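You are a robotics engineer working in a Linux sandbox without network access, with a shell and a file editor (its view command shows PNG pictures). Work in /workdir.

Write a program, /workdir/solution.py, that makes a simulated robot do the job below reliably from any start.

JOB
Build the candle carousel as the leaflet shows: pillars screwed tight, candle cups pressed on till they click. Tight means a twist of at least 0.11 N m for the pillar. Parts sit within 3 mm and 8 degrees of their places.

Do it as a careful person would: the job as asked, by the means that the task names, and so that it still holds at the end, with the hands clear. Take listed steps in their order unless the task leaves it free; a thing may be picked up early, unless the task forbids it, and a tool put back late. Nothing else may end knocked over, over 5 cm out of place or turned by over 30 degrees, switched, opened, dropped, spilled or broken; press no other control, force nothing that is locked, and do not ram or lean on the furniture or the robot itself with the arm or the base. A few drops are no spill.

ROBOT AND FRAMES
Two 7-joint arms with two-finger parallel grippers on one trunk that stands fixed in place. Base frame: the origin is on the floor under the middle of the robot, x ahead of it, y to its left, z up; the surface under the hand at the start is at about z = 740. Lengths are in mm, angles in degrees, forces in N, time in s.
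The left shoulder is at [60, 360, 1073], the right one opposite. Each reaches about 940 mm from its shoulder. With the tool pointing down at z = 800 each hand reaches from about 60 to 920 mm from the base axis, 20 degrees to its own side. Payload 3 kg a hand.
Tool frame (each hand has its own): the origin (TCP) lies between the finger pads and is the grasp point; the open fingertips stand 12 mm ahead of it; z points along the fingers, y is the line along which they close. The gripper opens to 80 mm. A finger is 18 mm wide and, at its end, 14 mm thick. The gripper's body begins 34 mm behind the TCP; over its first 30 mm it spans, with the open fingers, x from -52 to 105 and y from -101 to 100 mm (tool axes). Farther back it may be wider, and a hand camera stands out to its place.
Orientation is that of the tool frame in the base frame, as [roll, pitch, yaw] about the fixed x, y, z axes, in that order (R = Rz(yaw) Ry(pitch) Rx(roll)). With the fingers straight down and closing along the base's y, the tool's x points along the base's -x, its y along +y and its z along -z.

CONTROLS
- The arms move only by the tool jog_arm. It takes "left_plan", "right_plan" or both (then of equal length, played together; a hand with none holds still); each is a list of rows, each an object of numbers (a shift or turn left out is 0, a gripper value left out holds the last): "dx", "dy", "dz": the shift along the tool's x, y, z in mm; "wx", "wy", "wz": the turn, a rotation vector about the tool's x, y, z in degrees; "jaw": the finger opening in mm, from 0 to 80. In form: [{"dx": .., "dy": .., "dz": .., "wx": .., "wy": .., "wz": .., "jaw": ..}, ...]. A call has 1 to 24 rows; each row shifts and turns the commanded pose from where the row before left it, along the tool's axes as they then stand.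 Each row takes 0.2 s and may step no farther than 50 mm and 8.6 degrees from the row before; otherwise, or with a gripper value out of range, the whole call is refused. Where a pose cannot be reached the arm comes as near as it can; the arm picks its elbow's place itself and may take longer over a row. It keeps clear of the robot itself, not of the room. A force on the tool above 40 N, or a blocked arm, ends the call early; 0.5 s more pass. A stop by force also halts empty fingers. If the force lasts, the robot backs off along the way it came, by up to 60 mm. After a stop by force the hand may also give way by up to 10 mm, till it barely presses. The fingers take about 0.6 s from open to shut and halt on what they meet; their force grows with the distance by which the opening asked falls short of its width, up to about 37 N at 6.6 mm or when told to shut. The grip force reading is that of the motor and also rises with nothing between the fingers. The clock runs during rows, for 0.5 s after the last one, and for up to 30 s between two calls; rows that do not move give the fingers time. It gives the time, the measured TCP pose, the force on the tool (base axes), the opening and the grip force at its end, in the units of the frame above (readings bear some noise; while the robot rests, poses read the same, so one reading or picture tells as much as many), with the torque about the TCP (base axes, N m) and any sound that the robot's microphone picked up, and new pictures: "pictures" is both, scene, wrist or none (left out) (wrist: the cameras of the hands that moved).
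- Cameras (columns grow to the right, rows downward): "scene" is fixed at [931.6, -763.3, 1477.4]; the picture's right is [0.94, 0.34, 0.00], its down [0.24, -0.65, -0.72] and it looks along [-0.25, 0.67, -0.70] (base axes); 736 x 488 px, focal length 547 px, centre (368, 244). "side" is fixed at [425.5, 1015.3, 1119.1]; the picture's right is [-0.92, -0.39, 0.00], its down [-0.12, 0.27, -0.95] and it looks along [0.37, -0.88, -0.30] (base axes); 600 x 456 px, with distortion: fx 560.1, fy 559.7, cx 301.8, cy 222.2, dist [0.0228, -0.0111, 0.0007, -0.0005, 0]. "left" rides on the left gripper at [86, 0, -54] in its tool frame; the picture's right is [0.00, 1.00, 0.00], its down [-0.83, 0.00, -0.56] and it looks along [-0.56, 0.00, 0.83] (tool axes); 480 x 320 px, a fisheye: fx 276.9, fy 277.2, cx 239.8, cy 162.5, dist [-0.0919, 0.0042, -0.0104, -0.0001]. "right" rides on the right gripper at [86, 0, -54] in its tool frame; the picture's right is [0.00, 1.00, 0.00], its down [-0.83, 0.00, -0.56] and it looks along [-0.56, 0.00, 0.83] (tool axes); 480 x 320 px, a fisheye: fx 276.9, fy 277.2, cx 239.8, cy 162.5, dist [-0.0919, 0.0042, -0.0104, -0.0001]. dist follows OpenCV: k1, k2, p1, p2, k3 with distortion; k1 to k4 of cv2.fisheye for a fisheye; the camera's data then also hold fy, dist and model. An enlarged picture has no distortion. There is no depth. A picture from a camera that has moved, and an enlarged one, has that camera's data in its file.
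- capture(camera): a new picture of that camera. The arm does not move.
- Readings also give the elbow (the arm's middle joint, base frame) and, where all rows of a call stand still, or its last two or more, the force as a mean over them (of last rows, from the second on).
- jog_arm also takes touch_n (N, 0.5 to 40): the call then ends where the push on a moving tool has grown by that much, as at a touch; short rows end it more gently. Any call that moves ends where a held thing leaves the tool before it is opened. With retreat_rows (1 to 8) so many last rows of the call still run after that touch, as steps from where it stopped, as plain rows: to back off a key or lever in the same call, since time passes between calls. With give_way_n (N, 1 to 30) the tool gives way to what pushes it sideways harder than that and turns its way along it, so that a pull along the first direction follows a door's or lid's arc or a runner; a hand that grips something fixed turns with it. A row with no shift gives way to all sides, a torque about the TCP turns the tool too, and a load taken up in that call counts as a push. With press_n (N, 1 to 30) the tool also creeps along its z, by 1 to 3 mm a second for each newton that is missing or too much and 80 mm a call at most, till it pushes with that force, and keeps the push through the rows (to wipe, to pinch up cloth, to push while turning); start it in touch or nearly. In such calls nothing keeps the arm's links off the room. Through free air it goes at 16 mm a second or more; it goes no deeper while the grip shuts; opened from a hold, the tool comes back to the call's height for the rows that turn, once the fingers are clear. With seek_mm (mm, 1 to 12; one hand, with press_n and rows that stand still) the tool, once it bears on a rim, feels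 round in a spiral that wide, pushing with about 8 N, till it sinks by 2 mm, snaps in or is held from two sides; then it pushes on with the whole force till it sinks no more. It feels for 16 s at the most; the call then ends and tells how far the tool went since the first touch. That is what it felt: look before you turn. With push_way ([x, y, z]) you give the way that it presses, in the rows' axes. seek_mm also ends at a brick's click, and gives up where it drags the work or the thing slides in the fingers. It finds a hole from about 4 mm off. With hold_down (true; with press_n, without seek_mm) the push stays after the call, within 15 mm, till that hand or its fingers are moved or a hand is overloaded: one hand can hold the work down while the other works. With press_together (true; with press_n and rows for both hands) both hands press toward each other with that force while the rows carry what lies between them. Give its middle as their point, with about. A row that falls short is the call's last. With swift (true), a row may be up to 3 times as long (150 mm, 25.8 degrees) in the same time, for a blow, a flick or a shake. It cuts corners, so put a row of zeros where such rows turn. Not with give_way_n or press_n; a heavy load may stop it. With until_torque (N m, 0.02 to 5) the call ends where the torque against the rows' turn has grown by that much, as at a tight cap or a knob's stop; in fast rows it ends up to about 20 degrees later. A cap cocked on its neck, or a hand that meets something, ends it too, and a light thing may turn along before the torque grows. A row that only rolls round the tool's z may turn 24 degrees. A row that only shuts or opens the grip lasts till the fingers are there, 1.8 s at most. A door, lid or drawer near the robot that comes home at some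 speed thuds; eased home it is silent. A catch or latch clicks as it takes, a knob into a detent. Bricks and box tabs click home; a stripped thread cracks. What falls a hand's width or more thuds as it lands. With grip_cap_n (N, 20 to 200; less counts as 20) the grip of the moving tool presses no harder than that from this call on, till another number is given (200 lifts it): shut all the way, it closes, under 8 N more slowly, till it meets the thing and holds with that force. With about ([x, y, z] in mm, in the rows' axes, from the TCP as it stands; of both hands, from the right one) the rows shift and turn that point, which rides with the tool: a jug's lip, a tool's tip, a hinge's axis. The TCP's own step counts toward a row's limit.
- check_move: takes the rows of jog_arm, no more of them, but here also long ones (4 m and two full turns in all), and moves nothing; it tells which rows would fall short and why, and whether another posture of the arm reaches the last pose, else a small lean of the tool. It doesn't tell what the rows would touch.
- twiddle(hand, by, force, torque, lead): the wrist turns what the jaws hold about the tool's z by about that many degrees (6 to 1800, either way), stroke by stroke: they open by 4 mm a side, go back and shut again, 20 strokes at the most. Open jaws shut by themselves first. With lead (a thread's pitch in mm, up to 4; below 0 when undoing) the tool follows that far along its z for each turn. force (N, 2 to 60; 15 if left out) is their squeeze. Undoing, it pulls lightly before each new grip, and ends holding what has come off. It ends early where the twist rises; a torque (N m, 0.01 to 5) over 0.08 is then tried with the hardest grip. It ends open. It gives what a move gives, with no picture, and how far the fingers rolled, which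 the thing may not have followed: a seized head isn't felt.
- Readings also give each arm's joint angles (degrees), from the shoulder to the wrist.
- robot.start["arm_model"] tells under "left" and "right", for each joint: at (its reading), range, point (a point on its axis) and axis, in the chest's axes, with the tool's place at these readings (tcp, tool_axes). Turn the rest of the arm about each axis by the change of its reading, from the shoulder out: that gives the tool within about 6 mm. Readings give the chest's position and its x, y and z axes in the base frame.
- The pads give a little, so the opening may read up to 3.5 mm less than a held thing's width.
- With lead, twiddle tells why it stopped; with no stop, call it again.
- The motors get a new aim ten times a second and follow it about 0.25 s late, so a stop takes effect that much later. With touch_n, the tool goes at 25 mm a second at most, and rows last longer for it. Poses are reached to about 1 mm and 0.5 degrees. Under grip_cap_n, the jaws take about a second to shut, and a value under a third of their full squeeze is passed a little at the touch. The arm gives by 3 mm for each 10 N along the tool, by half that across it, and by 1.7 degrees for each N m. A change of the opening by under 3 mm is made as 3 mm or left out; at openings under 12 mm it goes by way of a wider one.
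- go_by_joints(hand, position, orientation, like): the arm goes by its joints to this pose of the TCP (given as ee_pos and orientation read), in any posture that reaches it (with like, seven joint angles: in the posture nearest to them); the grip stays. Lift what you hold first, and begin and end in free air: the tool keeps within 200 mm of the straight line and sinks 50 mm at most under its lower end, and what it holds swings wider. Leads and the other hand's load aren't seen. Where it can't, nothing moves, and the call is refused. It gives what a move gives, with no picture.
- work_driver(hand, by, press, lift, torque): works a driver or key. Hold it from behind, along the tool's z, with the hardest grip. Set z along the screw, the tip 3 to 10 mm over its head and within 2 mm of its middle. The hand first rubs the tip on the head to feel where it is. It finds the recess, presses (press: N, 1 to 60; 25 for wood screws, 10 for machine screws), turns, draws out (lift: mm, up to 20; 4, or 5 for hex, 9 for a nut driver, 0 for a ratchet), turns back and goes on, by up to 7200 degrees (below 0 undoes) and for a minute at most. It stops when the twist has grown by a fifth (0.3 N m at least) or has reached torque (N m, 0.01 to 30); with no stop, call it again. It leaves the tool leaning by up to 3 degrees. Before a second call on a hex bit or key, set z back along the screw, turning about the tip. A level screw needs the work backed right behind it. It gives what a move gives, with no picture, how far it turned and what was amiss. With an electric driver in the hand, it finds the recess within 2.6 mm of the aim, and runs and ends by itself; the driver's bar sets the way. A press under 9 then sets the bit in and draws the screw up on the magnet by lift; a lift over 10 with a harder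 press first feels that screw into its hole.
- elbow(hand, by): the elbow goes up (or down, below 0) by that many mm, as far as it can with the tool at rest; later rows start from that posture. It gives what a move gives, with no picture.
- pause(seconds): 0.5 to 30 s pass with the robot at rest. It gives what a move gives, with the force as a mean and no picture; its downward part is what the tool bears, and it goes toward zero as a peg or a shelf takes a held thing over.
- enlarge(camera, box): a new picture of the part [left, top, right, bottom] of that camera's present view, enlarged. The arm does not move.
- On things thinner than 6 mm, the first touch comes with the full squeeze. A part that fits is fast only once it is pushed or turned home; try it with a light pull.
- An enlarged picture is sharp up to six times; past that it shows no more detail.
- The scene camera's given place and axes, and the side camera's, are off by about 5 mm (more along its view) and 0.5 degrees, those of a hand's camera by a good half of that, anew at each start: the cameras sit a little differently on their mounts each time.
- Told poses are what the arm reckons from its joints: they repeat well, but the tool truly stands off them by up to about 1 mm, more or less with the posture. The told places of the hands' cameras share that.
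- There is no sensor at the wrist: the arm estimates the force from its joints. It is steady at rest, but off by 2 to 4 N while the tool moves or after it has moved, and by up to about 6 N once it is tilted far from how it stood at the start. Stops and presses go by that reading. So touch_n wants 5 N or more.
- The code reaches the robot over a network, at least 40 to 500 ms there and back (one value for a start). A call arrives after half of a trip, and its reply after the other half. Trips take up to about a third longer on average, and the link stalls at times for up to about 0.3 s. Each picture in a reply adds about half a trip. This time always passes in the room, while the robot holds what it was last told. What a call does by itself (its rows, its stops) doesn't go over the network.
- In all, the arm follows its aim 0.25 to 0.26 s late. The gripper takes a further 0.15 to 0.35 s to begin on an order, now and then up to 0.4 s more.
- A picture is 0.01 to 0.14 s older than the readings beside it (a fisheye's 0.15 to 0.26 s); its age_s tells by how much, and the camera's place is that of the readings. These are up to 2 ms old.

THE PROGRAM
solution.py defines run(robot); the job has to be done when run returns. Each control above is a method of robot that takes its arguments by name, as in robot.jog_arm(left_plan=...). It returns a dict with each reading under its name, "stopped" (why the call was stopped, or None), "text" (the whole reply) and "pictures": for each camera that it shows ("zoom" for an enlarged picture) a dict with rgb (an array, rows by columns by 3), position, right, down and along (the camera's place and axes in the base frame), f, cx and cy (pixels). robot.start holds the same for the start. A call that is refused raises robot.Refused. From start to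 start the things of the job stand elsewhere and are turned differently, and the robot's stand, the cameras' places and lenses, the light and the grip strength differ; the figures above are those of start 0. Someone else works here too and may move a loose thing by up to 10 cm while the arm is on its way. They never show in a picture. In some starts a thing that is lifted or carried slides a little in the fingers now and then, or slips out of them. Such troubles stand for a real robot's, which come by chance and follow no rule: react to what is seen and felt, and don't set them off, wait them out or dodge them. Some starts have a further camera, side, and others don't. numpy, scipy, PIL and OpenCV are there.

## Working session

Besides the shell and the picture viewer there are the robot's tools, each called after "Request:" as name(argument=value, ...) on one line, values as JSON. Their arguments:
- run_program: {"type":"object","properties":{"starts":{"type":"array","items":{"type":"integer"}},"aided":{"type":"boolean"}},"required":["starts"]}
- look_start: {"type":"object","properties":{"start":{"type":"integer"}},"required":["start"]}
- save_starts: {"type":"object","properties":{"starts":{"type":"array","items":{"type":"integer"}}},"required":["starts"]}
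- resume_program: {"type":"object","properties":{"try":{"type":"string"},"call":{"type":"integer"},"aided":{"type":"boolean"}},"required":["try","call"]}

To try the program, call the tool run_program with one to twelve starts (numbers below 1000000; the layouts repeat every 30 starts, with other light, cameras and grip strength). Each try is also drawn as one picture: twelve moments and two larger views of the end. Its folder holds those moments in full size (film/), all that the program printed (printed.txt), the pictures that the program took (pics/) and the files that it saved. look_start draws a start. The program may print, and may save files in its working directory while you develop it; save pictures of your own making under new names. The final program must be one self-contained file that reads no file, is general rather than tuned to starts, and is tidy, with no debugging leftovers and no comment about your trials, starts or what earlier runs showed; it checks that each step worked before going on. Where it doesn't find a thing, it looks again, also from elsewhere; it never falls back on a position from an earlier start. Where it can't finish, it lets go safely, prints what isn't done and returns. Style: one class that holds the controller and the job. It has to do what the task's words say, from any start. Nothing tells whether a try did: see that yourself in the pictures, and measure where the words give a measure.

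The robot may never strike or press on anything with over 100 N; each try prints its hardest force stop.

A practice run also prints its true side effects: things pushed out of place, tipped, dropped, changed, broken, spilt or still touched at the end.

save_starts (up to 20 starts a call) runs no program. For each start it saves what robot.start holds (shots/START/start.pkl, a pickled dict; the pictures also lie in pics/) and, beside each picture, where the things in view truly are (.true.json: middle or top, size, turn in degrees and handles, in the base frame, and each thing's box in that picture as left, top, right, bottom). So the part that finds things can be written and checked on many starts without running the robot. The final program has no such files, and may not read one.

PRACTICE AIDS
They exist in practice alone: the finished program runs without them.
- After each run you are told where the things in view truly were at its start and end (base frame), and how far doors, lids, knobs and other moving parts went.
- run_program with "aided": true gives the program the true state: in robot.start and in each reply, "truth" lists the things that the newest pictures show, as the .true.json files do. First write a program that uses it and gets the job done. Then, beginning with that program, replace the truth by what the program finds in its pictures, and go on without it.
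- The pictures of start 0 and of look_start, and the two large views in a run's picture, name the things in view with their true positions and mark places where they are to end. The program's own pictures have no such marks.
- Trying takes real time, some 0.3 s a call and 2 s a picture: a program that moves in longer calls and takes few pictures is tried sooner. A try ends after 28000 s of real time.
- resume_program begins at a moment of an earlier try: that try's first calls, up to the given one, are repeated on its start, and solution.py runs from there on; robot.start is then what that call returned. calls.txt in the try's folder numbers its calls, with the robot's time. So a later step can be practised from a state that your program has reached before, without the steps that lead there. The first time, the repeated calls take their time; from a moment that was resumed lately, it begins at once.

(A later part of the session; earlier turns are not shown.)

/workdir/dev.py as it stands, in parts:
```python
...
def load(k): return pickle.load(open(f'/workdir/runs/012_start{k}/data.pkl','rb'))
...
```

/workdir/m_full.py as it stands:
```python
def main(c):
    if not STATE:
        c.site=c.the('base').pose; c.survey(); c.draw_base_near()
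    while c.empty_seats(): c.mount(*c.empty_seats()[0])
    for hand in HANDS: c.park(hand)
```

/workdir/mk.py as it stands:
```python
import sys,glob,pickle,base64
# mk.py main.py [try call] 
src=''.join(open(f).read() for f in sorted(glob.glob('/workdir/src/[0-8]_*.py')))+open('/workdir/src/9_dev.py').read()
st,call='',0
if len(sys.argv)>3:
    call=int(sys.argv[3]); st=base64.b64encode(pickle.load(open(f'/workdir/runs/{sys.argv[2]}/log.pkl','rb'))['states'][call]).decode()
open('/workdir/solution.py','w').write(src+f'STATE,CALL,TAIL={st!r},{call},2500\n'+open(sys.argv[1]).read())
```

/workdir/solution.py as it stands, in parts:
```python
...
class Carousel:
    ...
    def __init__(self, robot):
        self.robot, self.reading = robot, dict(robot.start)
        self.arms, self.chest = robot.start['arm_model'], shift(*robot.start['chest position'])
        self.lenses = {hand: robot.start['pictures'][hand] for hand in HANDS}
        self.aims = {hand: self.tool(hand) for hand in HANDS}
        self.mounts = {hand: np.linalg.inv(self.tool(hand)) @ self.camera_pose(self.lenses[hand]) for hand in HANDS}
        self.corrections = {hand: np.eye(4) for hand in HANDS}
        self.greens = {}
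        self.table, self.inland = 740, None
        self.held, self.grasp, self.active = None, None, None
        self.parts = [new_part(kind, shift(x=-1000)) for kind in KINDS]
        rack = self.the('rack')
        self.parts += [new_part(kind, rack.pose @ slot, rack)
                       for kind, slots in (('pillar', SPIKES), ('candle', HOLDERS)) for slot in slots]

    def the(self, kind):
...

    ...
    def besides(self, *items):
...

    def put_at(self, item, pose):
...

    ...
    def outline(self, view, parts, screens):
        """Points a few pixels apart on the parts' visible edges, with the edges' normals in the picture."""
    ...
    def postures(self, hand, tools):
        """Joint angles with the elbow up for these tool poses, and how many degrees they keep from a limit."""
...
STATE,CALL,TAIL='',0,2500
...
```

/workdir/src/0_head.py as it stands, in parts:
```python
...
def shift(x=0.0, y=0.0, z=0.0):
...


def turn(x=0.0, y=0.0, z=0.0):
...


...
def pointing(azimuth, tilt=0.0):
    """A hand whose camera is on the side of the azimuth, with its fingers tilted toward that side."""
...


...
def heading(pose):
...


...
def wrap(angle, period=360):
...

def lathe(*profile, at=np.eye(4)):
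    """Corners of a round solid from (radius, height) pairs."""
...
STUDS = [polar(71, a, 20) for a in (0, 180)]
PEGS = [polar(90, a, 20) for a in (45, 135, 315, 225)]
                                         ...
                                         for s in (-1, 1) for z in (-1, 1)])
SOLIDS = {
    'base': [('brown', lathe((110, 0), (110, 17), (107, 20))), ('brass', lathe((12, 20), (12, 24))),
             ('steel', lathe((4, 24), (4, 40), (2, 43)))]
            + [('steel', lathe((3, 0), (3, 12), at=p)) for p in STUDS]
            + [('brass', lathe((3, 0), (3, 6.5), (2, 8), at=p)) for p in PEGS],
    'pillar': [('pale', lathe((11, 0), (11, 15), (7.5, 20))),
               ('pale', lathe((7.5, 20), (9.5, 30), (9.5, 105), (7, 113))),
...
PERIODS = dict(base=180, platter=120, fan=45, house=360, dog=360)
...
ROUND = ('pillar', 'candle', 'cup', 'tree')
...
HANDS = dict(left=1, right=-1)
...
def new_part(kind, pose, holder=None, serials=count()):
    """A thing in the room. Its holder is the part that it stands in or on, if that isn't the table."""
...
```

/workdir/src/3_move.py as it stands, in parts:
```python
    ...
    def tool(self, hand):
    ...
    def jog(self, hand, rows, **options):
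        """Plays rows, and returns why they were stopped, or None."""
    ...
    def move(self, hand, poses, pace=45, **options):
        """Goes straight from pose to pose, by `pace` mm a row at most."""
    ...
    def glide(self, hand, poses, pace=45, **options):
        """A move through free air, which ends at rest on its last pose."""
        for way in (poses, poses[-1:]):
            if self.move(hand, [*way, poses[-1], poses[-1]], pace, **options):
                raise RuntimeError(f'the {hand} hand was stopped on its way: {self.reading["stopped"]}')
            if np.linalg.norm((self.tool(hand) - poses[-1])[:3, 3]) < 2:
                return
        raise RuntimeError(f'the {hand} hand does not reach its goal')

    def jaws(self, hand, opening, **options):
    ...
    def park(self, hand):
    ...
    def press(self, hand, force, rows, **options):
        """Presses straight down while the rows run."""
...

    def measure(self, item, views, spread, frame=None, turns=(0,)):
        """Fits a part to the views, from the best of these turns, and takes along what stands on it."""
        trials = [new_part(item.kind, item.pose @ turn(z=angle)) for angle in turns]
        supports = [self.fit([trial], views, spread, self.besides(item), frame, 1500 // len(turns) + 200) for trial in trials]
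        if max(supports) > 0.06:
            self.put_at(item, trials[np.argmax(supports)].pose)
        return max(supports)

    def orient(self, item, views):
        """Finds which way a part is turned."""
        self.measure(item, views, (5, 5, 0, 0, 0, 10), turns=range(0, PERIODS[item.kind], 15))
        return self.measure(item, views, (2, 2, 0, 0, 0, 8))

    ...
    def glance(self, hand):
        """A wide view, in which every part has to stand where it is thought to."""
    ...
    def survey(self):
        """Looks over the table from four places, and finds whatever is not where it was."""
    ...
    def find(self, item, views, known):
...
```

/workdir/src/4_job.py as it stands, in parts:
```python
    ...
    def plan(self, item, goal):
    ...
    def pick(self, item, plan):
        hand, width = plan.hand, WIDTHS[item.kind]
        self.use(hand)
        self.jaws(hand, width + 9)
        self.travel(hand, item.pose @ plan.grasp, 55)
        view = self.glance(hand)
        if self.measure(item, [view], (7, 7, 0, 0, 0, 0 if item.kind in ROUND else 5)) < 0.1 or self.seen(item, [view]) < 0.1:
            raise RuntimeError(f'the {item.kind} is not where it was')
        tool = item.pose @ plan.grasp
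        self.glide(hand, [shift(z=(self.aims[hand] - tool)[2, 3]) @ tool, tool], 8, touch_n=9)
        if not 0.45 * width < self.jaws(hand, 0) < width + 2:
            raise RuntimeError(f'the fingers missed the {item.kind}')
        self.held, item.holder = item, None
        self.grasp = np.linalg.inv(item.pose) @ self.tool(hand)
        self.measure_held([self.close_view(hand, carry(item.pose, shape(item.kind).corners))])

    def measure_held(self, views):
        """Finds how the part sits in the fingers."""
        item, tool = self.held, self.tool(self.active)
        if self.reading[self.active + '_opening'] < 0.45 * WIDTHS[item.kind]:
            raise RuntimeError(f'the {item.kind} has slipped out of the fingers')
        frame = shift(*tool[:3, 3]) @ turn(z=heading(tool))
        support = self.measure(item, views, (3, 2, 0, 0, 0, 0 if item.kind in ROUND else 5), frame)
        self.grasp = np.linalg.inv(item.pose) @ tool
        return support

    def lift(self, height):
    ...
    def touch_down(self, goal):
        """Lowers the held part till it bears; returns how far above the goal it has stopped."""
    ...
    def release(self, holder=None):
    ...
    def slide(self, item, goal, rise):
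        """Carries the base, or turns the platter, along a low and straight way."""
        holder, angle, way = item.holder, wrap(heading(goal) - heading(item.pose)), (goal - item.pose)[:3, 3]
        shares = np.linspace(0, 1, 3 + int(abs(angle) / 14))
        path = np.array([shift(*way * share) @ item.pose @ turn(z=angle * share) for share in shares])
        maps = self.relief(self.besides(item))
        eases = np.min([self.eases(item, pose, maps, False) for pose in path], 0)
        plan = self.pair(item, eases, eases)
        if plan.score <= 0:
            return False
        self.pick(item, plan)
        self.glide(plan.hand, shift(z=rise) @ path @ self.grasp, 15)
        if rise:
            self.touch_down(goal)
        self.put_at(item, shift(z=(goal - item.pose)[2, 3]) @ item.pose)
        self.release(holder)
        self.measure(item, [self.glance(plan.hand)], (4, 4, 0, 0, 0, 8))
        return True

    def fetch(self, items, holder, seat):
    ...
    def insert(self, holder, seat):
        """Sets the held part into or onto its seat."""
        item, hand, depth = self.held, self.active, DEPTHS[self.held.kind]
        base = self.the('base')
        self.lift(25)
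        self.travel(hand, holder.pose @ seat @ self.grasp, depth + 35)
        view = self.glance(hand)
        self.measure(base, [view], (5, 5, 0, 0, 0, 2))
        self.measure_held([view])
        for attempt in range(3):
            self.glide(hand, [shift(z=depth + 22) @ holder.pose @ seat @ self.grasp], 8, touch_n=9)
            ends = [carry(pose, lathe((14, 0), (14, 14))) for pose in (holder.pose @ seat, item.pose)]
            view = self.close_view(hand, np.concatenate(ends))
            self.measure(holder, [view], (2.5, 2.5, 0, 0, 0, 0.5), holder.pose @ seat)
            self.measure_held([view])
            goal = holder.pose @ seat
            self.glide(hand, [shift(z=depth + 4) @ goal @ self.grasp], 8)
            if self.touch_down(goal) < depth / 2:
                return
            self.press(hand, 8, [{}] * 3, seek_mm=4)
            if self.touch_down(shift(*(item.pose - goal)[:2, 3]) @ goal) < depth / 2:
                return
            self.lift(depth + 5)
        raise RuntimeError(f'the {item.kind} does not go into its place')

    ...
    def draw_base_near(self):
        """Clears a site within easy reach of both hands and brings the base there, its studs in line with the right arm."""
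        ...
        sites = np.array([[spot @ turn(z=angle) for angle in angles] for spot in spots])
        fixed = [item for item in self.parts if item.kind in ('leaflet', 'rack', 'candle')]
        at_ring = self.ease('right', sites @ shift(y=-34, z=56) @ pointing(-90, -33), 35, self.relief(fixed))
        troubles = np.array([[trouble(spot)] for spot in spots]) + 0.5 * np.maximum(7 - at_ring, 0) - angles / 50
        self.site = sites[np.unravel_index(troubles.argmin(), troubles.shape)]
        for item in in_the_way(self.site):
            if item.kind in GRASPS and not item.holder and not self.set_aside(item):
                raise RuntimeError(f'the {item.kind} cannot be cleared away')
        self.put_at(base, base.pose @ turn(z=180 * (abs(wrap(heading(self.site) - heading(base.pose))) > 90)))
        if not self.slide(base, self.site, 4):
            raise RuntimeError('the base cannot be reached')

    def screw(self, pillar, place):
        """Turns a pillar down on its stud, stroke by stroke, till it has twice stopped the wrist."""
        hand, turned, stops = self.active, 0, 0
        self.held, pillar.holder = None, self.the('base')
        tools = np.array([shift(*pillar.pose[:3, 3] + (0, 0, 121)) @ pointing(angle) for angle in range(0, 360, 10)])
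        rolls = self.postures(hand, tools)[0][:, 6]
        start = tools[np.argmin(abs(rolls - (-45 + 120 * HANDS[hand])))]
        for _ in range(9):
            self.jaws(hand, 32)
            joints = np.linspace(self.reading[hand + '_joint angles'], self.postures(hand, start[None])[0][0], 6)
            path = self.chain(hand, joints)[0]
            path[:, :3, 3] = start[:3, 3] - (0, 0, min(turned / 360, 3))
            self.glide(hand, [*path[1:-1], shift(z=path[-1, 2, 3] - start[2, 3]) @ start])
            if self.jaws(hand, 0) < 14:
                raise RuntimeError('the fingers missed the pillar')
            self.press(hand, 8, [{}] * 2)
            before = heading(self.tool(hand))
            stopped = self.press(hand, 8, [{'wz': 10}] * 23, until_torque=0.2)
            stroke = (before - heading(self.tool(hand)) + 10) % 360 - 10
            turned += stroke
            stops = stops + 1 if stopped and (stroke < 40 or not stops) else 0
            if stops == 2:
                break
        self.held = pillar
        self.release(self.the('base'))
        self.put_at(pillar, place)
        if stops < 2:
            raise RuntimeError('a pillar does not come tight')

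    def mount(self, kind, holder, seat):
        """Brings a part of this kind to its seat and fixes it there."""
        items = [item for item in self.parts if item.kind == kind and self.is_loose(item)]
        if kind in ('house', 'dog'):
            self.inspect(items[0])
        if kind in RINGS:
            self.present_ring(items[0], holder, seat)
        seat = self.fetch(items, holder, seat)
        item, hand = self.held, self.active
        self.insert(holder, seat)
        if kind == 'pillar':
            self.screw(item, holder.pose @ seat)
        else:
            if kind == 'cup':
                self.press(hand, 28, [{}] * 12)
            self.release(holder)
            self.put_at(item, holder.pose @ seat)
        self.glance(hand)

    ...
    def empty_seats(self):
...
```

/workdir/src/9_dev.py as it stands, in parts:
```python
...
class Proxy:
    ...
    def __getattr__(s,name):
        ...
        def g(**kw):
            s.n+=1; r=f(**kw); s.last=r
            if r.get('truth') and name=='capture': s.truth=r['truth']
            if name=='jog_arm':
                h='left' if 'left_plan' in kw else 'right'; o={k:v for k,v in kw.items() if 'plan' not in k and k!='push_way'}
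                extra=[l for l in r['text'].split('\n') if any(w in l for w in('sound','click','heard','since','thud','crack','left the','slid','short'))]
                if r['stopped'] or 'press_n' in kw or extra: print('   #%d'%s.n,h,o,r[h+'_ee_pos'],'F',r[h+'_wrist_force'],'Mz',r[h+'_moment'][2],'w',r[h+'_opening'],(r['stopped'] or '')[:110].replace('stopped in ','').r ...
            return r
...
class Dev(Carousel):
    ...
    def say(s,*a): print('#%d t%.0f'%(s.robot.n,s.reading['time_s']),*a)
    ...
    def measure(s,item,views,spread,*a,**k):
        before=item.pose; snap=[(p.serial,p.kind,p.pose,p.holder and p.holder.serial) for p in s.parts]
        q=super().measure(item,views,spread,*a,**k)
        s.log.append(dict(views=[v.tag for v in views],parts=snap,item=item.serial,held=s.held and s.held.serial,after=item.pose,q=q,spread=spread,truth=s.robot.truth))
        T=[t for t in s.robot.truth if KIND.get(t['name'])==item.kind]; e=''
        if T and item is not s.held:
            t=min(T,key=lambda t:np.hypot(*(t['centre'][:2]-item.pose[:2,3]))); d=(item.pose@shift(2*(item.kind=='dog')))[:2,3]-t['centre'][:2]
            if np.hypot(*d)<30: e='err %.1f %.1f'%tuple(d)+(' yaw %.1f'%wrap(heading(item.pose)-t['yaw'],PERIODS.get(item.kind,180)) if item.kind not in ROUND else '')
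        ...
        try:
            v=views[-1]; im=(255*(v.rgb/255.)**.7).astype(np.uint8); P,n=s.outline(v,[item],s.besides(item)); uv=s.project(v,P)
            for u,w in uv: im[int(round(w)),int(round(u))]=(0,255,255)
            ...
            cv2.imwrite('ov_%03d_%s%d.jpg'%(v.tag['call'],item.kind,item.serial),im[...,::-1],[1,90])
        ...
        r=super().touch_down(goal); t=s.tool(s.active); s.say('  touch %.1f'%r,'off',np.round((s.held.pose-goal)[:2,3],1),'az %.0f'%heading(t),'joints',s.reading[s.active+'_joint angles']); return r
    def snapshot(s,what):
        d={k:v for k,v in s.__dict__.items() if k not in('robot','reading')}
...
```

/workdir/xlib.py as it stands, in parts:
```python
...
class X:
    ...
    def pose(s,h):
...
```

```bash
cd /workdir; ls runs/014_start77 | grep -v '^ov_' ; python3 - <<'E'
import json,glob
for k in range(30):
    T={}
    for f in glob.glob(f'shots/{k}/pics/*.true.json')+glob.glob(f'shots/{k}/*.true.json'):
        d=json.load(open(f)); d=d['things'] if isinstance(d,dict) and 'things' in d else d
        for t in d: T[t['name']]=t
    print(k,[(n.split()[-1][:5] if 'fig' not in n else n[:5],T[n]['centre'][:2],T[n].get('yaw')) for n in ('carousel base','carousel platter','dog figure','doghouse figure') if n in T])
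E
python3 -c "
import pickle;s=pickle.load(open('/workdir/shots/0/start.pkl','rb'));print(s['arm_model']['right']['range'],s['arm_model']['left']['range'])"; ls pics | head -80
```

```text
calls.txt
film
film.png
log.pkl
pics
printed.txt
solution.py
0 [('base', [673.0, -16.0], 176.0), ('platt', [708.0, 209.0], 103.0), ('dog f', [706.0, -363.0], 32.0), ('dogho', [859.0, -418.0], 158.0)]
1 [('base', [790.0, 4.0], -95.0), ('platt', [689.0, 190.0], -90.0), ('dog f', [623.0, -60.0], 1.0), ('dogho', [670.0, -357.0], 108.0)]
2 [('base', [760.0, 82.0], 179.0), ('platt', [628.0, 297.0], -57.0), ('dog f', [820.0, -154.0], -148.0), ('dogho', [633.0, -151.0], 141.0)]
3 [('base', [737.0, 87.0], -88.0), ('platt', [652.0, 346.0], 18.0), ('dog f', [668.0, -257.0], -21.0), ('dogho', [912.0, -233.0], -167.0)]
4 [('base', [731.0, -112.0], -99.0), ('platt', [739.0, 101.0], -104.0), ('dog f', [587.0, -285.0], -75.0), ('dogho', [669.0, -287.0], 150.0)]
5 [('base', [774.0, -19.0], -92.0), ('platt', [631.0, 201.0], -100.0), ('dog f', [579.0, 89.0], 102.0), ('dogho', [804.0, -493.0], -56.0)]
6 [('base', [776.0, -111.0], 86.0), ('platt', [622.0, 143.0], -13.0), ('dog f', [890.0, -276.0], -140.0), ('dogho', [651.0, -541.0], -76.0)]
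7 [('base', [783.0, 49.0], 2.0), ('platt', [591.0, 177.0], -6.0), ('dog f', [892.0, -99.0], -102.0), ('dogho', [629.0, -97.0], 152.0)]
8 [('base', [774.0, 17.0], -97.0), ('platt', [852.0, 212.0], -2.0), ('dog f', [891.0, -254.0], 67.0), ('dogho', [619.0, -128.0], -47.0)]
9 [('base', [708.0, -8.0], -91.0), ('platt', [767.0, 181.0], -2.0), ('dog f', [563.0, 129.0], 152.0), ('dogho', [634.0, -290.0], -11.0)]
10 [('base', [756.0, -41.0], -91.0), ('platt', [824.0, 160.0], -179.0), ('dog f', [651.0, -311.0], -12.0), ('dogho', [671.0, 101.0], 7.0)]
11 [('base', [757.0, 4.0], -86.0), ('platt', [618.0, 226.0], -85.0), ('dog f', [652.0, -194.0], 3.0), ('dogho', [584.0, -85.0], 82.0)]
12 [('base', [775.0, -87.0], 91.0), ('platt', [607.0, 99.0], -85.0), ('dog f', [620.0, -216.0], -108.0), ('dogho', [679.0, -365.0], -89.0)]
13 [('base', [780.0, -9.0], 166.0), ('platt', [677.0, 217.0], -87.0), ('dog f', [578.0, -103.0], -97.0), ('dogho', [597.0, -268.0], 106.0)]
14 [('base', [737.0, 98.0], 82.0), ('platt', [605.0, 334.0], -5.0), ('dog f', [682.0, -217.0], -19.0), ('dogho', [579.0, -84.0], -20.0)]
15 [('base', [784.0, 35.0], -90.0), ('platt', [620.0, 276.0], -102.0), ('dog f', [636.0, -431.0], -86.0), ('dogho', [619.0, 94.0], -4.0)]
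16 [('base', [772.0, 0.0], -97.0), ('platt', [670.0, 204.0], 0.0), ('dog f', [677.0, -345.0], -93.0), ('dogho', [636.0, -155.0], -103.0)]
17 [('base', [761.0, 9.0], -81.0), ('platt', [660.0, 205.0], 92.0), ('dog f', [629.0, -219.0], 34.0), ('dogho', [688.0, -257.0], 5.0)]
18 [('base', [783.0, -7.0], -100.0), ('platt', [708.0, 204.0], -104.0), ('dog f', [862.0, -210.0], 104.0), ('dogho', [671.0, -196.0], 103.0)]
19 [('base', [744.0, 100.0], -90.0), ('platt', [630.0, 292.0], -83.0), ('dog f', [887.0, 112.0], 5.0), ('dogho', [897.0, -313.0], -105.0)]
20 [('base', [730.0, -10.0], -90.0), ('platt', [677.0, 244.0], -107.0), ('dog f', [650.0, -362.0], -130.0), ('dogho', [692.0, -234.0], -31.0)]
21 [('base', [695.0, 109.0], -85.0), ('platt', [608.0, 328.0], -161.0), ('dog f', [604.0, -337.0], -122.0), ('dogho', [677.0, -318.0], -84.0)]
22 [('base', [744.0, -1.0], -88.0), ('platt', [604.0, 208.0], -124.0), ('dog f', [885.0, -167.0], -117.0), ('dogho', [625.0, -409.0], -2.0)]
23 [('base', [753.0, 46.0], -13.0), ('platt', [636.0, 274.0], 6.0), ('dog f', [878.0, -132.0], -66.0), ('dogho', [644.0, -123.0], 4.0)]
24 [('base', [744.0, -50.0], -90.0), ('platt', [730.0, 134.0], -1.0), ('dog f', [665.0, -237.0], 62.0), ('dogho', [850.0, -240.0], 11.0)]
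25 [('base', [825.0, 20.0], -2.0), ('platt', [622.0, 126.0], -108.0), ('dog f', [645.0, -435.0], 31.0), ('dogho', [635.0, -382.0], 109.0)]
26 [('base', [719.0, 139.0], -88.0), ('platt', [604.0, 353.0], 48.0), ('dog f', [569.0, -247.0], 144.0), ('dogho', [727.0, -231.0], -172.0)]
27 [('base', [744.0, 0.0], -90.0), ('platt', [685.0, 182.0], 99.0), ('dog f', [573.0, 98.0], 77.0), ('dogho', [812.0, -353.0], -88.0)]
28 [('base', [783.0, -10.0], -101.0), ('platt', [654.0, 190.0], -95.0), ('dog f', [850.0, -423.0], 46.0), ('dogho', [591.0, -202.0], 12.0)]
29 [('base', [782.0, -63.0], -87.0), ('platt', [605.0, 152.0], 144.0), ('dog f', [870.0, -237.0], -86.0), ('dogho', [690.0, -416.0], -169.0)]
[[-164.0, 164.0], [-99.0, 99.0], [-164.0, 164.0], [6.0, 174.0], [-164.0, 164.0], [-33.0, 179.0], [-209.0, 119.0]] [[-164.0, 164.0], [-99.0, 99.0], [-164.0, 164.0], [6.0, 174.0], [-164.0, 164.0], [-33.0, 179.0], [-209.0, 119.0]]
lay.png
m0.png
m1.png
m2.png
```

```bash
cd /workdir; python3 - <<'E'
import re
def sub(f,a,b):
    s=open(f).read(); assert s.count(a)==1,(f,a,s.count(a)); open(f,'w').write(s.replace(a,b))
sub('src/0_head.py',"""SOLIDS = {
    'base': [('brown', lathe((110, 0), (110, 17), (107, 20))), ('brass', lathe((12, 20), (12, 24))),
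             ('steel', lathe((4, 24), (4, 40), (2, 43)))]
            + [('steel', lathe((3, 0), (3, 12), at=p)) for p in STUDS]
            + [('brass', lathe((3, 0), (3, 6.5), (2, 8), at=p)) for p in PEGS],
""","""PINS = ([('steel', lathe((3, 0), (3, 12), at=p)) for p in STUDS]
        + [('brass', lathe((3, 0), (3, 6.5), (2, 8), at=p)) for p in PEGS])
SOLIDS = {
    'pins': PINS,
    'base': [('brown', lathe((110, 0), (110, 17), (107, 20))), ('brass', lathe((12, 20), (12, 24))),
             ('steel', lathe((4, 24), (4, 40), (2, 43))), *PINS],
""")
sub('src/3_move.py',"""        for way in (poses, poses[-1:]):
            if self.move(hand, [*way, poses[-1], poses[-1]], pace, **options):
                raise RuntimeError(f'the {hand} hand was stopped on its way: {self.reading["stopped"]}')
            if np.linalg.norm((self.tool(hand) - poses[-1])[:3, 3]) < 2:
                return
""","""        for way in (poses, poses[-1:], poses[-1:]):
            if self.move(hand, [*way, poses[-1], poses[-1]], pace, **options):
                raise RuntimeError(f'the {hand} hand was stopped on its way: {self.reading["stopped"]}')
            if np.linalg.norm((self.tool(hand) - poses[-1])[:3, 3]) < 2:
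                return
            self.aims[hand] = self.tool(hand)
""")
sub('src/3_move.py',"""    def measure(self, item, views, spread, frame=None, turns=(0,)):
        \"\"\"Fits a part to the views, from the best of these turns, and takes along what stands on it.\"\"\"
        trials = [new_part(item.kind, item.pose @ turn(z=angle)) for angle in turns]
""","""    def measure(self, item, views, spread, frame=None, turns=(0,), by=None):
        \"\"\"Fits a part, or its details `by`, to the views from the best of these turns. What stands on it goes along.\"\"\"
        trials = [new_part(by or item.kind, item.pose @ turn(z=angle)) for angle in turns]
""")
sub('src/3_move.py',"""        self.measure(item, views, (5, 5, 0, 0, 0, 10), turns=range(0, PERIODS[item.kind], 15))
""","""        if item.kind == 'base':
            self.measure(item, views, (6, 6, 0, 0, 0, 0))
            return self.measure(item, views, (2, 2, 0, 0, 0, 6), turns=range(0, 180, 9), by='pins')
        self.measure(item, views, (5, 5, 0, 0, 0, 10), turns=range(0, PERIODS[item.kind], 15))
""")
sub('src/4_job.py',"""(7, 7, 0, 0, 0, 0 if item.kind in ROUND else 5)) < 0.1""","""(7, 7, 0, 0, 0, 0 if item.kind in (*ROUND, 'base') else 5)) < 0.1""")
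sub('src/4_job.py',"""(3, 2, 0, 0, 0, 0 if item.kind in ROUND else 5), frame)""","""(3, 2, 0, 0, 0, 0 if item.kind in (*ROUND, 'base') else 5), frame)""")
sub('src/4_job.py',"""        self.measure(item, [self.glance(plan.hand)], (4, 4, 0, 0, 0, 8))
        return True
""","""        if item.kind == 'base':
            self.lift(70)
            self.orient(item, [self.glance(plan.hand)])
        else:
            self.measure(item, [self.glance(plan.hand)], (0, 0, 0, 0, 0, 8))
        return True
""")
sub('src/4_job.py',"""        self.put_at(base, base.pose @ turn(z=180 * (abs(wrap(heading(self.site) - heading(base.pose))) > 90)))
        if not self.slide(base, self.site, 4):
            raise RuntimeError('the base cannot be reached')
""","""        for _ in range(3):
            self.put_at(base, base.pose @ turn(z=180 * (abs(wrap(heading(self.site) - heading(base.pose))) > 90)))
            off = np.linalg.inv(self.site) @ base.pose
            if abs(heading(off)) < 7 and np.linalg.norm(off[:2, 3]) < 12:
                return
            if not self.slide(base, self.site, 8):
                break
        raise RuntimeError('the base cannot be brought within reach')
""")
s=open('src/4_job.py').read()
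a=s.index("    def screw(self"); b=s.index("    def mount(self")
s=s[:a]+'''    def screw(self, pillar, place):
        """Runs a pillar down on its stud, pressing so that the fingers slip before the base turns; then tries the twist."""
        hand = self.active
        self.held, pillar.holder = None, self.the('base')
        tools = np.array([shift(*pillar.pose[:3, 3] + (0, 0, 121)) @ pointing(angle) for angle in range(0, 360, 10)])
        rolls = self.postures(hand, tools)[0][:, 6]
        start = tools[np.argmin(abs(rolls - (-45 + 120 * HANDS[hand])))]
        for strokes in (5, 2, 2):
            for _ in range(strokes):
                self.jaws(hand, 31)
                back = (heading(start) - heading(self.aims[hand]) + 60) % 360 - 60
                self.roll(hand, -back)
                self.glide(hand, [start])
                if self.jaws(hand, 0, grip_cap_n=24) < 14:
                    raise RuntimeError('the fingers missed the pillar')
                self.press(hand, 9, [{}] * 2 + [{'wz': 23}] * 10)
                start[2, 3] = max(start[2, 3] - 0.6, place[2, 3] + 121)
            self.jaws(hand, 31, grip_cap_n=200)
            self.roll(hand, -120)
            self.glide(hand, [shift(*start[:3, 3]) @ pointing(heading(self.aims[hand]))])
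            self.reading.update(self.robot.twiddle(hand=hand, by=12, force=30, torque=0.13))
            self.aims[hand] = self.tool(hand)
            tight = 'twist' in (self.reading['stopped'] or '')
            if tight:
                break
        self.held = pillar
        self.release(self.the('base'))
        self.put_at(pillar, place)
        if not tight:
            raise RuntimeError('a pillar does not come tight')

    def roll(self, hand, angle):
        number = int(abs(angle) / 23.5) + 1
        self.aims[hand] = self.aims[hand] @ turn(z=angle)
        self.jog(hand, [{'wz': angle / number}] * number)

'''+s[b:]
s=s.replace("""            if self.touch_down(goal) < depth / 2:
                return
            self.press(hand, 8, [{}] * 3, seek_mm=4)
            if self.touch_down(shift(*(item.pose - goal)[:2, 3]) @ goal) < depth / 2:
                return
""","""            if self.touch_down(goal) < min(depth / 2, 6):
                return
            self.press(hand, 8, [{}] * 3, seek_mm=4)
            if self.touch_down(shift(*(item.pose - goal)[:2, 3]) @ goal) < min(depth / 2, 6):
                return
""")
s=s.replace("        self.table, self.inland = 740, None\n","")
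open('src/4_job.py','w').write(s)
sub('src/9_dev.py',"            if name=='jog_arm':","            if name=='twiddle': print('   #%d'%s.n,'twiddle',r['text'][r['text'].find('fingers rolled'):][:300])\n            if name=='jog_arm':")
sub('src/9_dev.py',"P,n=s.outline(v,[item],s.besides(item))","P,n=s.outline(v,[item],s.besides(item)) if 1 else 0")
open('m_full.py','w').write('''def main(c):
    if not STATE:
        c.site=c.the('base').pose; c.survey(); c.draw_base_near()
    fails=0
    while c.empty_seats():
        try: c.mount(*c.empty_seats()[0])
        except RuntimeError as e:
            c.say('!!!!!',e); fails+=1
            if c.held or fails>2: return
            c.lift(40); c.survey()
    for hand in HANDS: c.park(hand)
''')
E
python3 mk.py m_full.py; python3 -m py_compile solution.py
```

```text
(no output)
```

```bash
cd /workdir; python3 - <<'E'
def sub(f,a,b):
    s=open(f).read(); assert s.count(a)==1,(f,a,s.count(a)); open(f,'w').write(s.replace(a,b))
s=open('src/4_job.py').read()
a=s.index("    def screw(self"); b=s.index("    def mount(self")
s=s[:a]+'''    def screw(self, pillar, place):
        """Runs a pillar down on its stud, pressing so that the fingers slip before the base turns; then tries the twist."""
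        hand, collar = self.active, shift(*pillar.pose[:2, 3], place[2, 3] + 122.5)
        self.held, pillar.holder = None, self.the('base')
        for strokes in (5, 2, 2):
            for _ in range(strokes):
                self.wind_back(hand, collar, 120)
                if self.jaws(hand, 0, grip_cap_n=24) < 14:
                    raise RuntimeError('the fingers missed the pillar')
                self.press(hand, 9, [{}] * 2 + [{'wz': 23}] * 10)
            self.wind_back(hand, collar, 0)
            self.reading.update(self.robot.twiddle(hand=hand, by=12, force=30, torque=0.13))
            self.aims[hand] = self.tool(hand)
            tight = 'twist' in (self.reading['stopped'] or '')
            if tight:
                break
        self.held = pillar
        self.release(self.the('base'))
        self.put_at(pillar, place)
        if not tight:
            raise RuntimeError('a pillar does not come tight')

    def wind_back(self, hand, collar, angle):
        """Lets go, stands the hand upright and rolls it to so many degrees before the middle of its wrist's range."""
        self.jaws(hand, 31, grip_cap_n=200)
        self.glide(hand, [collar @ pointing(heading(self.aims[hand]))])
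        roll = (self.reading[hand + '_joint angles'][6] + 45) * HANDS[hand] - angle
        self.aims[hand] = self.aims[hand] @ turn(z=roll)
        number = int(abs(roll) / 23.5) + 1
        self.jog(hand, [{'wz': roll / number}] * number)

'''+s[b:]
open('src/4_job.py','w').write(s)
sub('src/9_dev.py',"    def snapshot(s,what):","""    def glide(s,hand,poses,*a,**k):
        n=s.robot.n
        try: return super().glide(hand,poses,*a,**k)
        finally:
            e=(s.tool(hand)-poses[-1])[:3,3]
            if np.linalg.norm(e)>1.5 or (s.robot.n>n+1 and len(poses)<3): s.say('  glide calls',s.robot.n-n,'err',np.round(e,1),s.reading[hand+'_joint angles'])
    def snapshot(s,what):""")
E
python3 mk.py m_full.py; python3 -m py_compile solution.py
```

```text
(no output)
```

Request:
run_program(starts=[60,77,63,61], aided=true)

```text
start 60: the program ran to its end; ended at 553 s after 216 calls; force stops 0; side effects: carousel platter is still touched; picture: runs/015_start60/film.png
truly, at the start (base frame, mm): carousel base middle [673.0, -16.0, 761.0], turned 176.0 degrees; carousel platter middle [708.0, 209.0, 825.0], turned 103.0 degrees; dog figure middle [706.0, -363.0, 763.0], turned 32.0 degrees; doghouse figure middle [859.0, -418.0, 762.0], turned 158.0 degrees; fir tree figure middle [706.0, -300.0, 766.0], turned -66.0 degrees; crossbeam middle [650.0, 417.0, 746.0], turned -113.0 degrees; fan wheel middle [837.0, 426.0, 765.0], turned -32.0 degrees; red candle middle [787.0, -199.0, 786.0], turned -94.0 degrees; red candle middle [785.0, -241.0, 786.0], turned -94.0 degrees; red candle middle [782.0, -282.0, 786.0], turned -94.0 degrees; red candle middle [779.0, -324.0, 786.0], turned -94.0 degrees; pillar middle [776.0, -372.0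, 819.0], turned -4.0 degrees; pillar middle [773.0, -422.0, 819.0], turned -4.0 degrees; candle cup middle [697.0, -230.0, 754.0], turned 150.0 degrees; candle cup middle [620.0, -188.0, 754.0], turned 42.0 degrees; candle cup middle [579.0, -253.0, 754.0], turned 61.0 degrees
truly, at the end (base frame, mm): carousel base middle [669.0, 22.0, 761.0], turned 152.0 degrees; carousel platter middle [657.0, -25.0, 886.0], turned 89.0 degrees; dog figure middle [706.0, -363.0, 763.0], turned 32.0 degrees; doghouse figure middle [859.0, -418.0, 762.0], turned 158.0 degrees; fir tree figure middle [706.0, -300.0, 766.0], turned -66.0 degrees; crossbeam middle [650.0, 417.0, 746.0], turned -113.0 degrees; fan wheel middle [837.0, 426.0, 765.0], turned -32.0 degrees; red candle middle [787.0, -199.0, 786.0], turned -94.0 degrees; red candle middle [785.0, -241.0, 786.0], turned -94.0 degrees; red candle middle [782.0, -283.0, 786.0], turned -94.0 degrees; red candle middle [779.0, -324.0, 786.0], turned -94.0 degrees; pillar middle [731.0, -11.0, 832.0], turned -11.0 degrees; pillar middle [590.0, -36.0, 831.0], turned 97.0 degrees; candle cup middle [697.0, -230.0, 754.0], turned 150.0 degrees; candle cup middle [620.0, -188.0, 754.0], turned 42.0 degrees; candle cup middle [579.0, -253.0, 754.0], turned 61.0 degrees

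start 77: the program ran to its end; ended at 103 s after 37 calls; force stops 0; side effects: none; picture: runs/015_start77/film.png
truly, at the start (base frame, mm): carousel base middle [761.0, 9.0, 761.0], turned -81.0 degrees; carousel platter middle [660.0, 205.0, 825.0], turned 92.0 degrees; dog figure middle [629.0, -219.0, 763.0], turned 34.0 degrees; doghouse figure middle [688.0, -257.0, 762.0], turned 5.0 degrees; fir tree figure middle [679.0, -495.0, 766.0], turned 31.0 degrees; crossbeam middle [638.0, 364.0, 746.0], turned -63.0 degrees; fan wheel middle [866.0, 400.0, 765.0], turned 73.0 degrees; red candle middle [789.0, -178.0, 786.0], turned -90.0 degrees; red candle middle [789.0, -220.0, 786.0], turned -90.0 degrees; red candle middle [789.0, -262.0, 786.0], turned -90.0 degrees; red candle middle [789.0, -304.0, 786.0], turned -90.0 degrees; pillar middle [789.0, -352.0, 819.0], turned 0.0 degrees; pillar middle [789.0, -402.0, 819.0], turned 0.0 degrees; candle cup middle [571.0, 86.0, 754.0], turned 96.0 degrees; candle cup middle [627.0, -413.0, 754.0], turned -155.0 degrees; candle cup middle [852.0, -293.0, 754.0], turned -86.0 degrees
truly, at the end (base frame, mm): carousel base middle [673.0, -20.0, 761.0], turned -166.0 degrees; carousel platter middle [660.0, 205.0, 825.0], turned 92.0 degrees; dog figure middle [629.0, -219.0, 763.0], turned 34.0 degrees; doghouse figure middle [688.0, -257.0, 762.0], turned 5.0 degrees; fir tree figure middle [679.0, -495.0, 766.0], turned 31.0 degrees; crossbeam middle [638.0, 364.0, 746.0], turned -63.0 degrees; fan wheel middle [866.0, 400.0, 765.0], turned 73.0 degrees; red candle middle [789.0, -178.0, 786.0], turned -90.0 degrees; red candle middle [789.0, -220.0, 786.0], turned -90.0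 degrees; red candle middle [789.0, -262.0, 786.0], turned -90.0 degrees; red candle middle [789.0, -304.0, 786.0], turned -90.0 degrees; pillar middle [789.0, -352.0, 819.0], turned 0.0 degrees; pillar middle [789.0, -402.0, 819.0], turned 0.0 degrees; candle cup middle [571.0, 86.0, 754.0], turned 96.0 degrees; candle cup middle [627.0, -413.0, 754.0], turned -155.0 degrees; candle cup middle [852.0, -293.0, 754.0], turned -86.0 degrees

start 63: the program ran to its end; ended at 570 s after 235 calls; force stops 0; side effects: carousel platter is still touched; picture: runs/015_start63/film.png
truly, at the start (base frame, mm): carousel base middle [737.0, 87.0, 761.0], turned -88.0 degrees; carousel platter middle [652.0, 346.0, 825.0], turned 18.0 degrees; dog figure middle [668.0, -257.0, 763.0], turned -21.0 degrees; doghouse figure middle [912.0, -233.0, 762.0], turned -167.0 degrees; fir tree figure middle [678.0, -186.0, 766.0], turned 17.0 degrees; crossbeam middle [651.0, 572.0, 746.0], turned 96.0 degrees; fan wheel middle [849.0, 314.0, 765.0], turned -82.0 degrees; red candle middle [795.0, -111.0, 786.0], turned -89.0 degrees; red candle middle [796.0, -153.0, 786.0], turned -89.0 degrees; red candle middle [796.0, -195.0, 786.0], turned -89.0 degrees; red candle middle [797.0, -237.0, 786.0], turned -89.0 degrees; pillar middle [798.0, -285.0, 819.0], turned 1.0 degrees; pillar middle [799.0, -335.0, 819.0], turned 1.0 degrees; candle cup middle [594.0, -77.0, 754.0], turned 11.0 degrees; candle cup middle [585.0, 185.0, 754.0], turned -167.0 degrees; candle cup middle [676.0, -97.0, 754.0], turned -66.0 degrees
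truly, at the end (base frame, mm): carousel base middle [656.0, 88.0, 761.0], turned 156.0 degrees; carousel platter middle [646.0, 48.0, 888.0], turned -21.0 degrees; dog figure middle [668.0, -257.0, 763.0], turned -21.0 degrees; doghouse figure middle [912.0, -233.0, 762.0], turned -167.0 degrees; fir tree figure middle [678.0, -186.0, 766.0], turned 17.0 degrees; crossbeam middle [651.0, 572.0, 746.0], turned 96.0 degrees; fan wheel middle [849.0, 314.0, 765.0], turned -82.0 degrees; red candle middle [795.0, -111.0, 786.0], turned -89.0 degrees; red candle middle [796.0, -153.0, 786.0], turned -89.0 degrees; red candle middle [796.0, -195.0, 786.0], turned -89.0 degrees; red candle middle [797.0, -237.0, 786.0], turned -89.0 degrees; pillar middle [720.0, 60.0, 832.0], turned -9.0 degrees; pillar middle [581.0, 26.0, 831.0], turned 156.0 degrees; candle cup middle [611.0, -346.0, 754.0], turned -18.0 degrees; candle cup middle [584.0, 191.0, 754.0], turned -155.0 degrees; candle cup middle [676.0, -97.0, 754.0], turned -66.0 degrees

start 61: the program ran to its end; ended at 628 s after 263 calls; force stops 0; side effects: none; picture: runs/015_start61/film.png
truly, at the start (base frame, mm): carousel base middle [790.0, 4.0, 761.0], turned -95.0 degrees; carousel platter middle [689.0, 190.0, 825.0], turned -90.0 degrees; dog figure middle [623.0, -60.0, 763.0], turned 1.0 degrees; doghouse figure middle [670.0, -357.0, 762.0], turned 108.0 degrees; fir tree figure middle [779.0, -467.0, 766.0], turned 161.0 degrees; crossbeam middle [615.0, 252.0, 746.0], turned -90.0 degrees; fan wheel middle [821.0, 369.0, 765.0], turned -9.0 degrees; red candle middle [829.0, -163.0, 786.0], turned -93.0 degrees; red candle middle [827.0, -205.0, 786.0], turned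 -93.0 degrees; red candle middle [825.0, -247.0, 786.0], turned -93.0 degrees; red candle middle [823.0, -289.0, 786.0], turned -93.0 degrees; pillar middle [820.0, -337.0, 819.0], turned -3.0 degrees; pillar middle [818.0, -387.0, 819.0], turned -3.0 degrees; candle cup middle [628.0, 44.0, 754.0], turned -145.0 degrees; candle cup middle [922.0, -233.0, 754.0], turned 150.0 degrees; candle cup middle [641.0, -455.0, 754.0], turned -16.0 degrees
truly, at the end (base frame, mm): carousel base middle [672.0, -62.0, 761.0], turned 172.0 degrees; carousel platter middle [672.0, -62.0, 849.0], turned 10.0 degrees; dog figure middle [676.0, -560.0, 763.0], turned -60.0 degrees; doghouse figure middle [670.0, -357.0, 762.0], turned 108.0 degrees; fir tree figure middle [779.0, -467.0, 766.0], turned 161.0 degrees; crossbeam middle [615.0, 252.0, 746.0], turned -90.0 degrees; fan wheel middle [821.0, 369.0, 765.0], turned -9.0 degrees; red candle middle [829.0, -163.0, 786.0], turned -93.0 degrees; red candle middle [827.0, -205.0, 786.0], turned -93.0 degrees; red candle middle [825.0, -247.0, 786.0], turned -93.0 degrees; red candle middle [823.0, -289.0, 786.0], turned -93.0 degrees; pillar middle [742.0, -72.0, 832.0], turned 8.0 degrees; pillar middle [607.0, -100.0, 831.0], turned 133.0 degrees; candle cup middle [630.0, 60.0, 754.0], turned -106.0 degrees; candle cup middle [922.0, -233.0, 754.0], turned 150.0 degrees; candle cup middle [641.0, -455.0, 754.0], turned -16.0 degrees
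```

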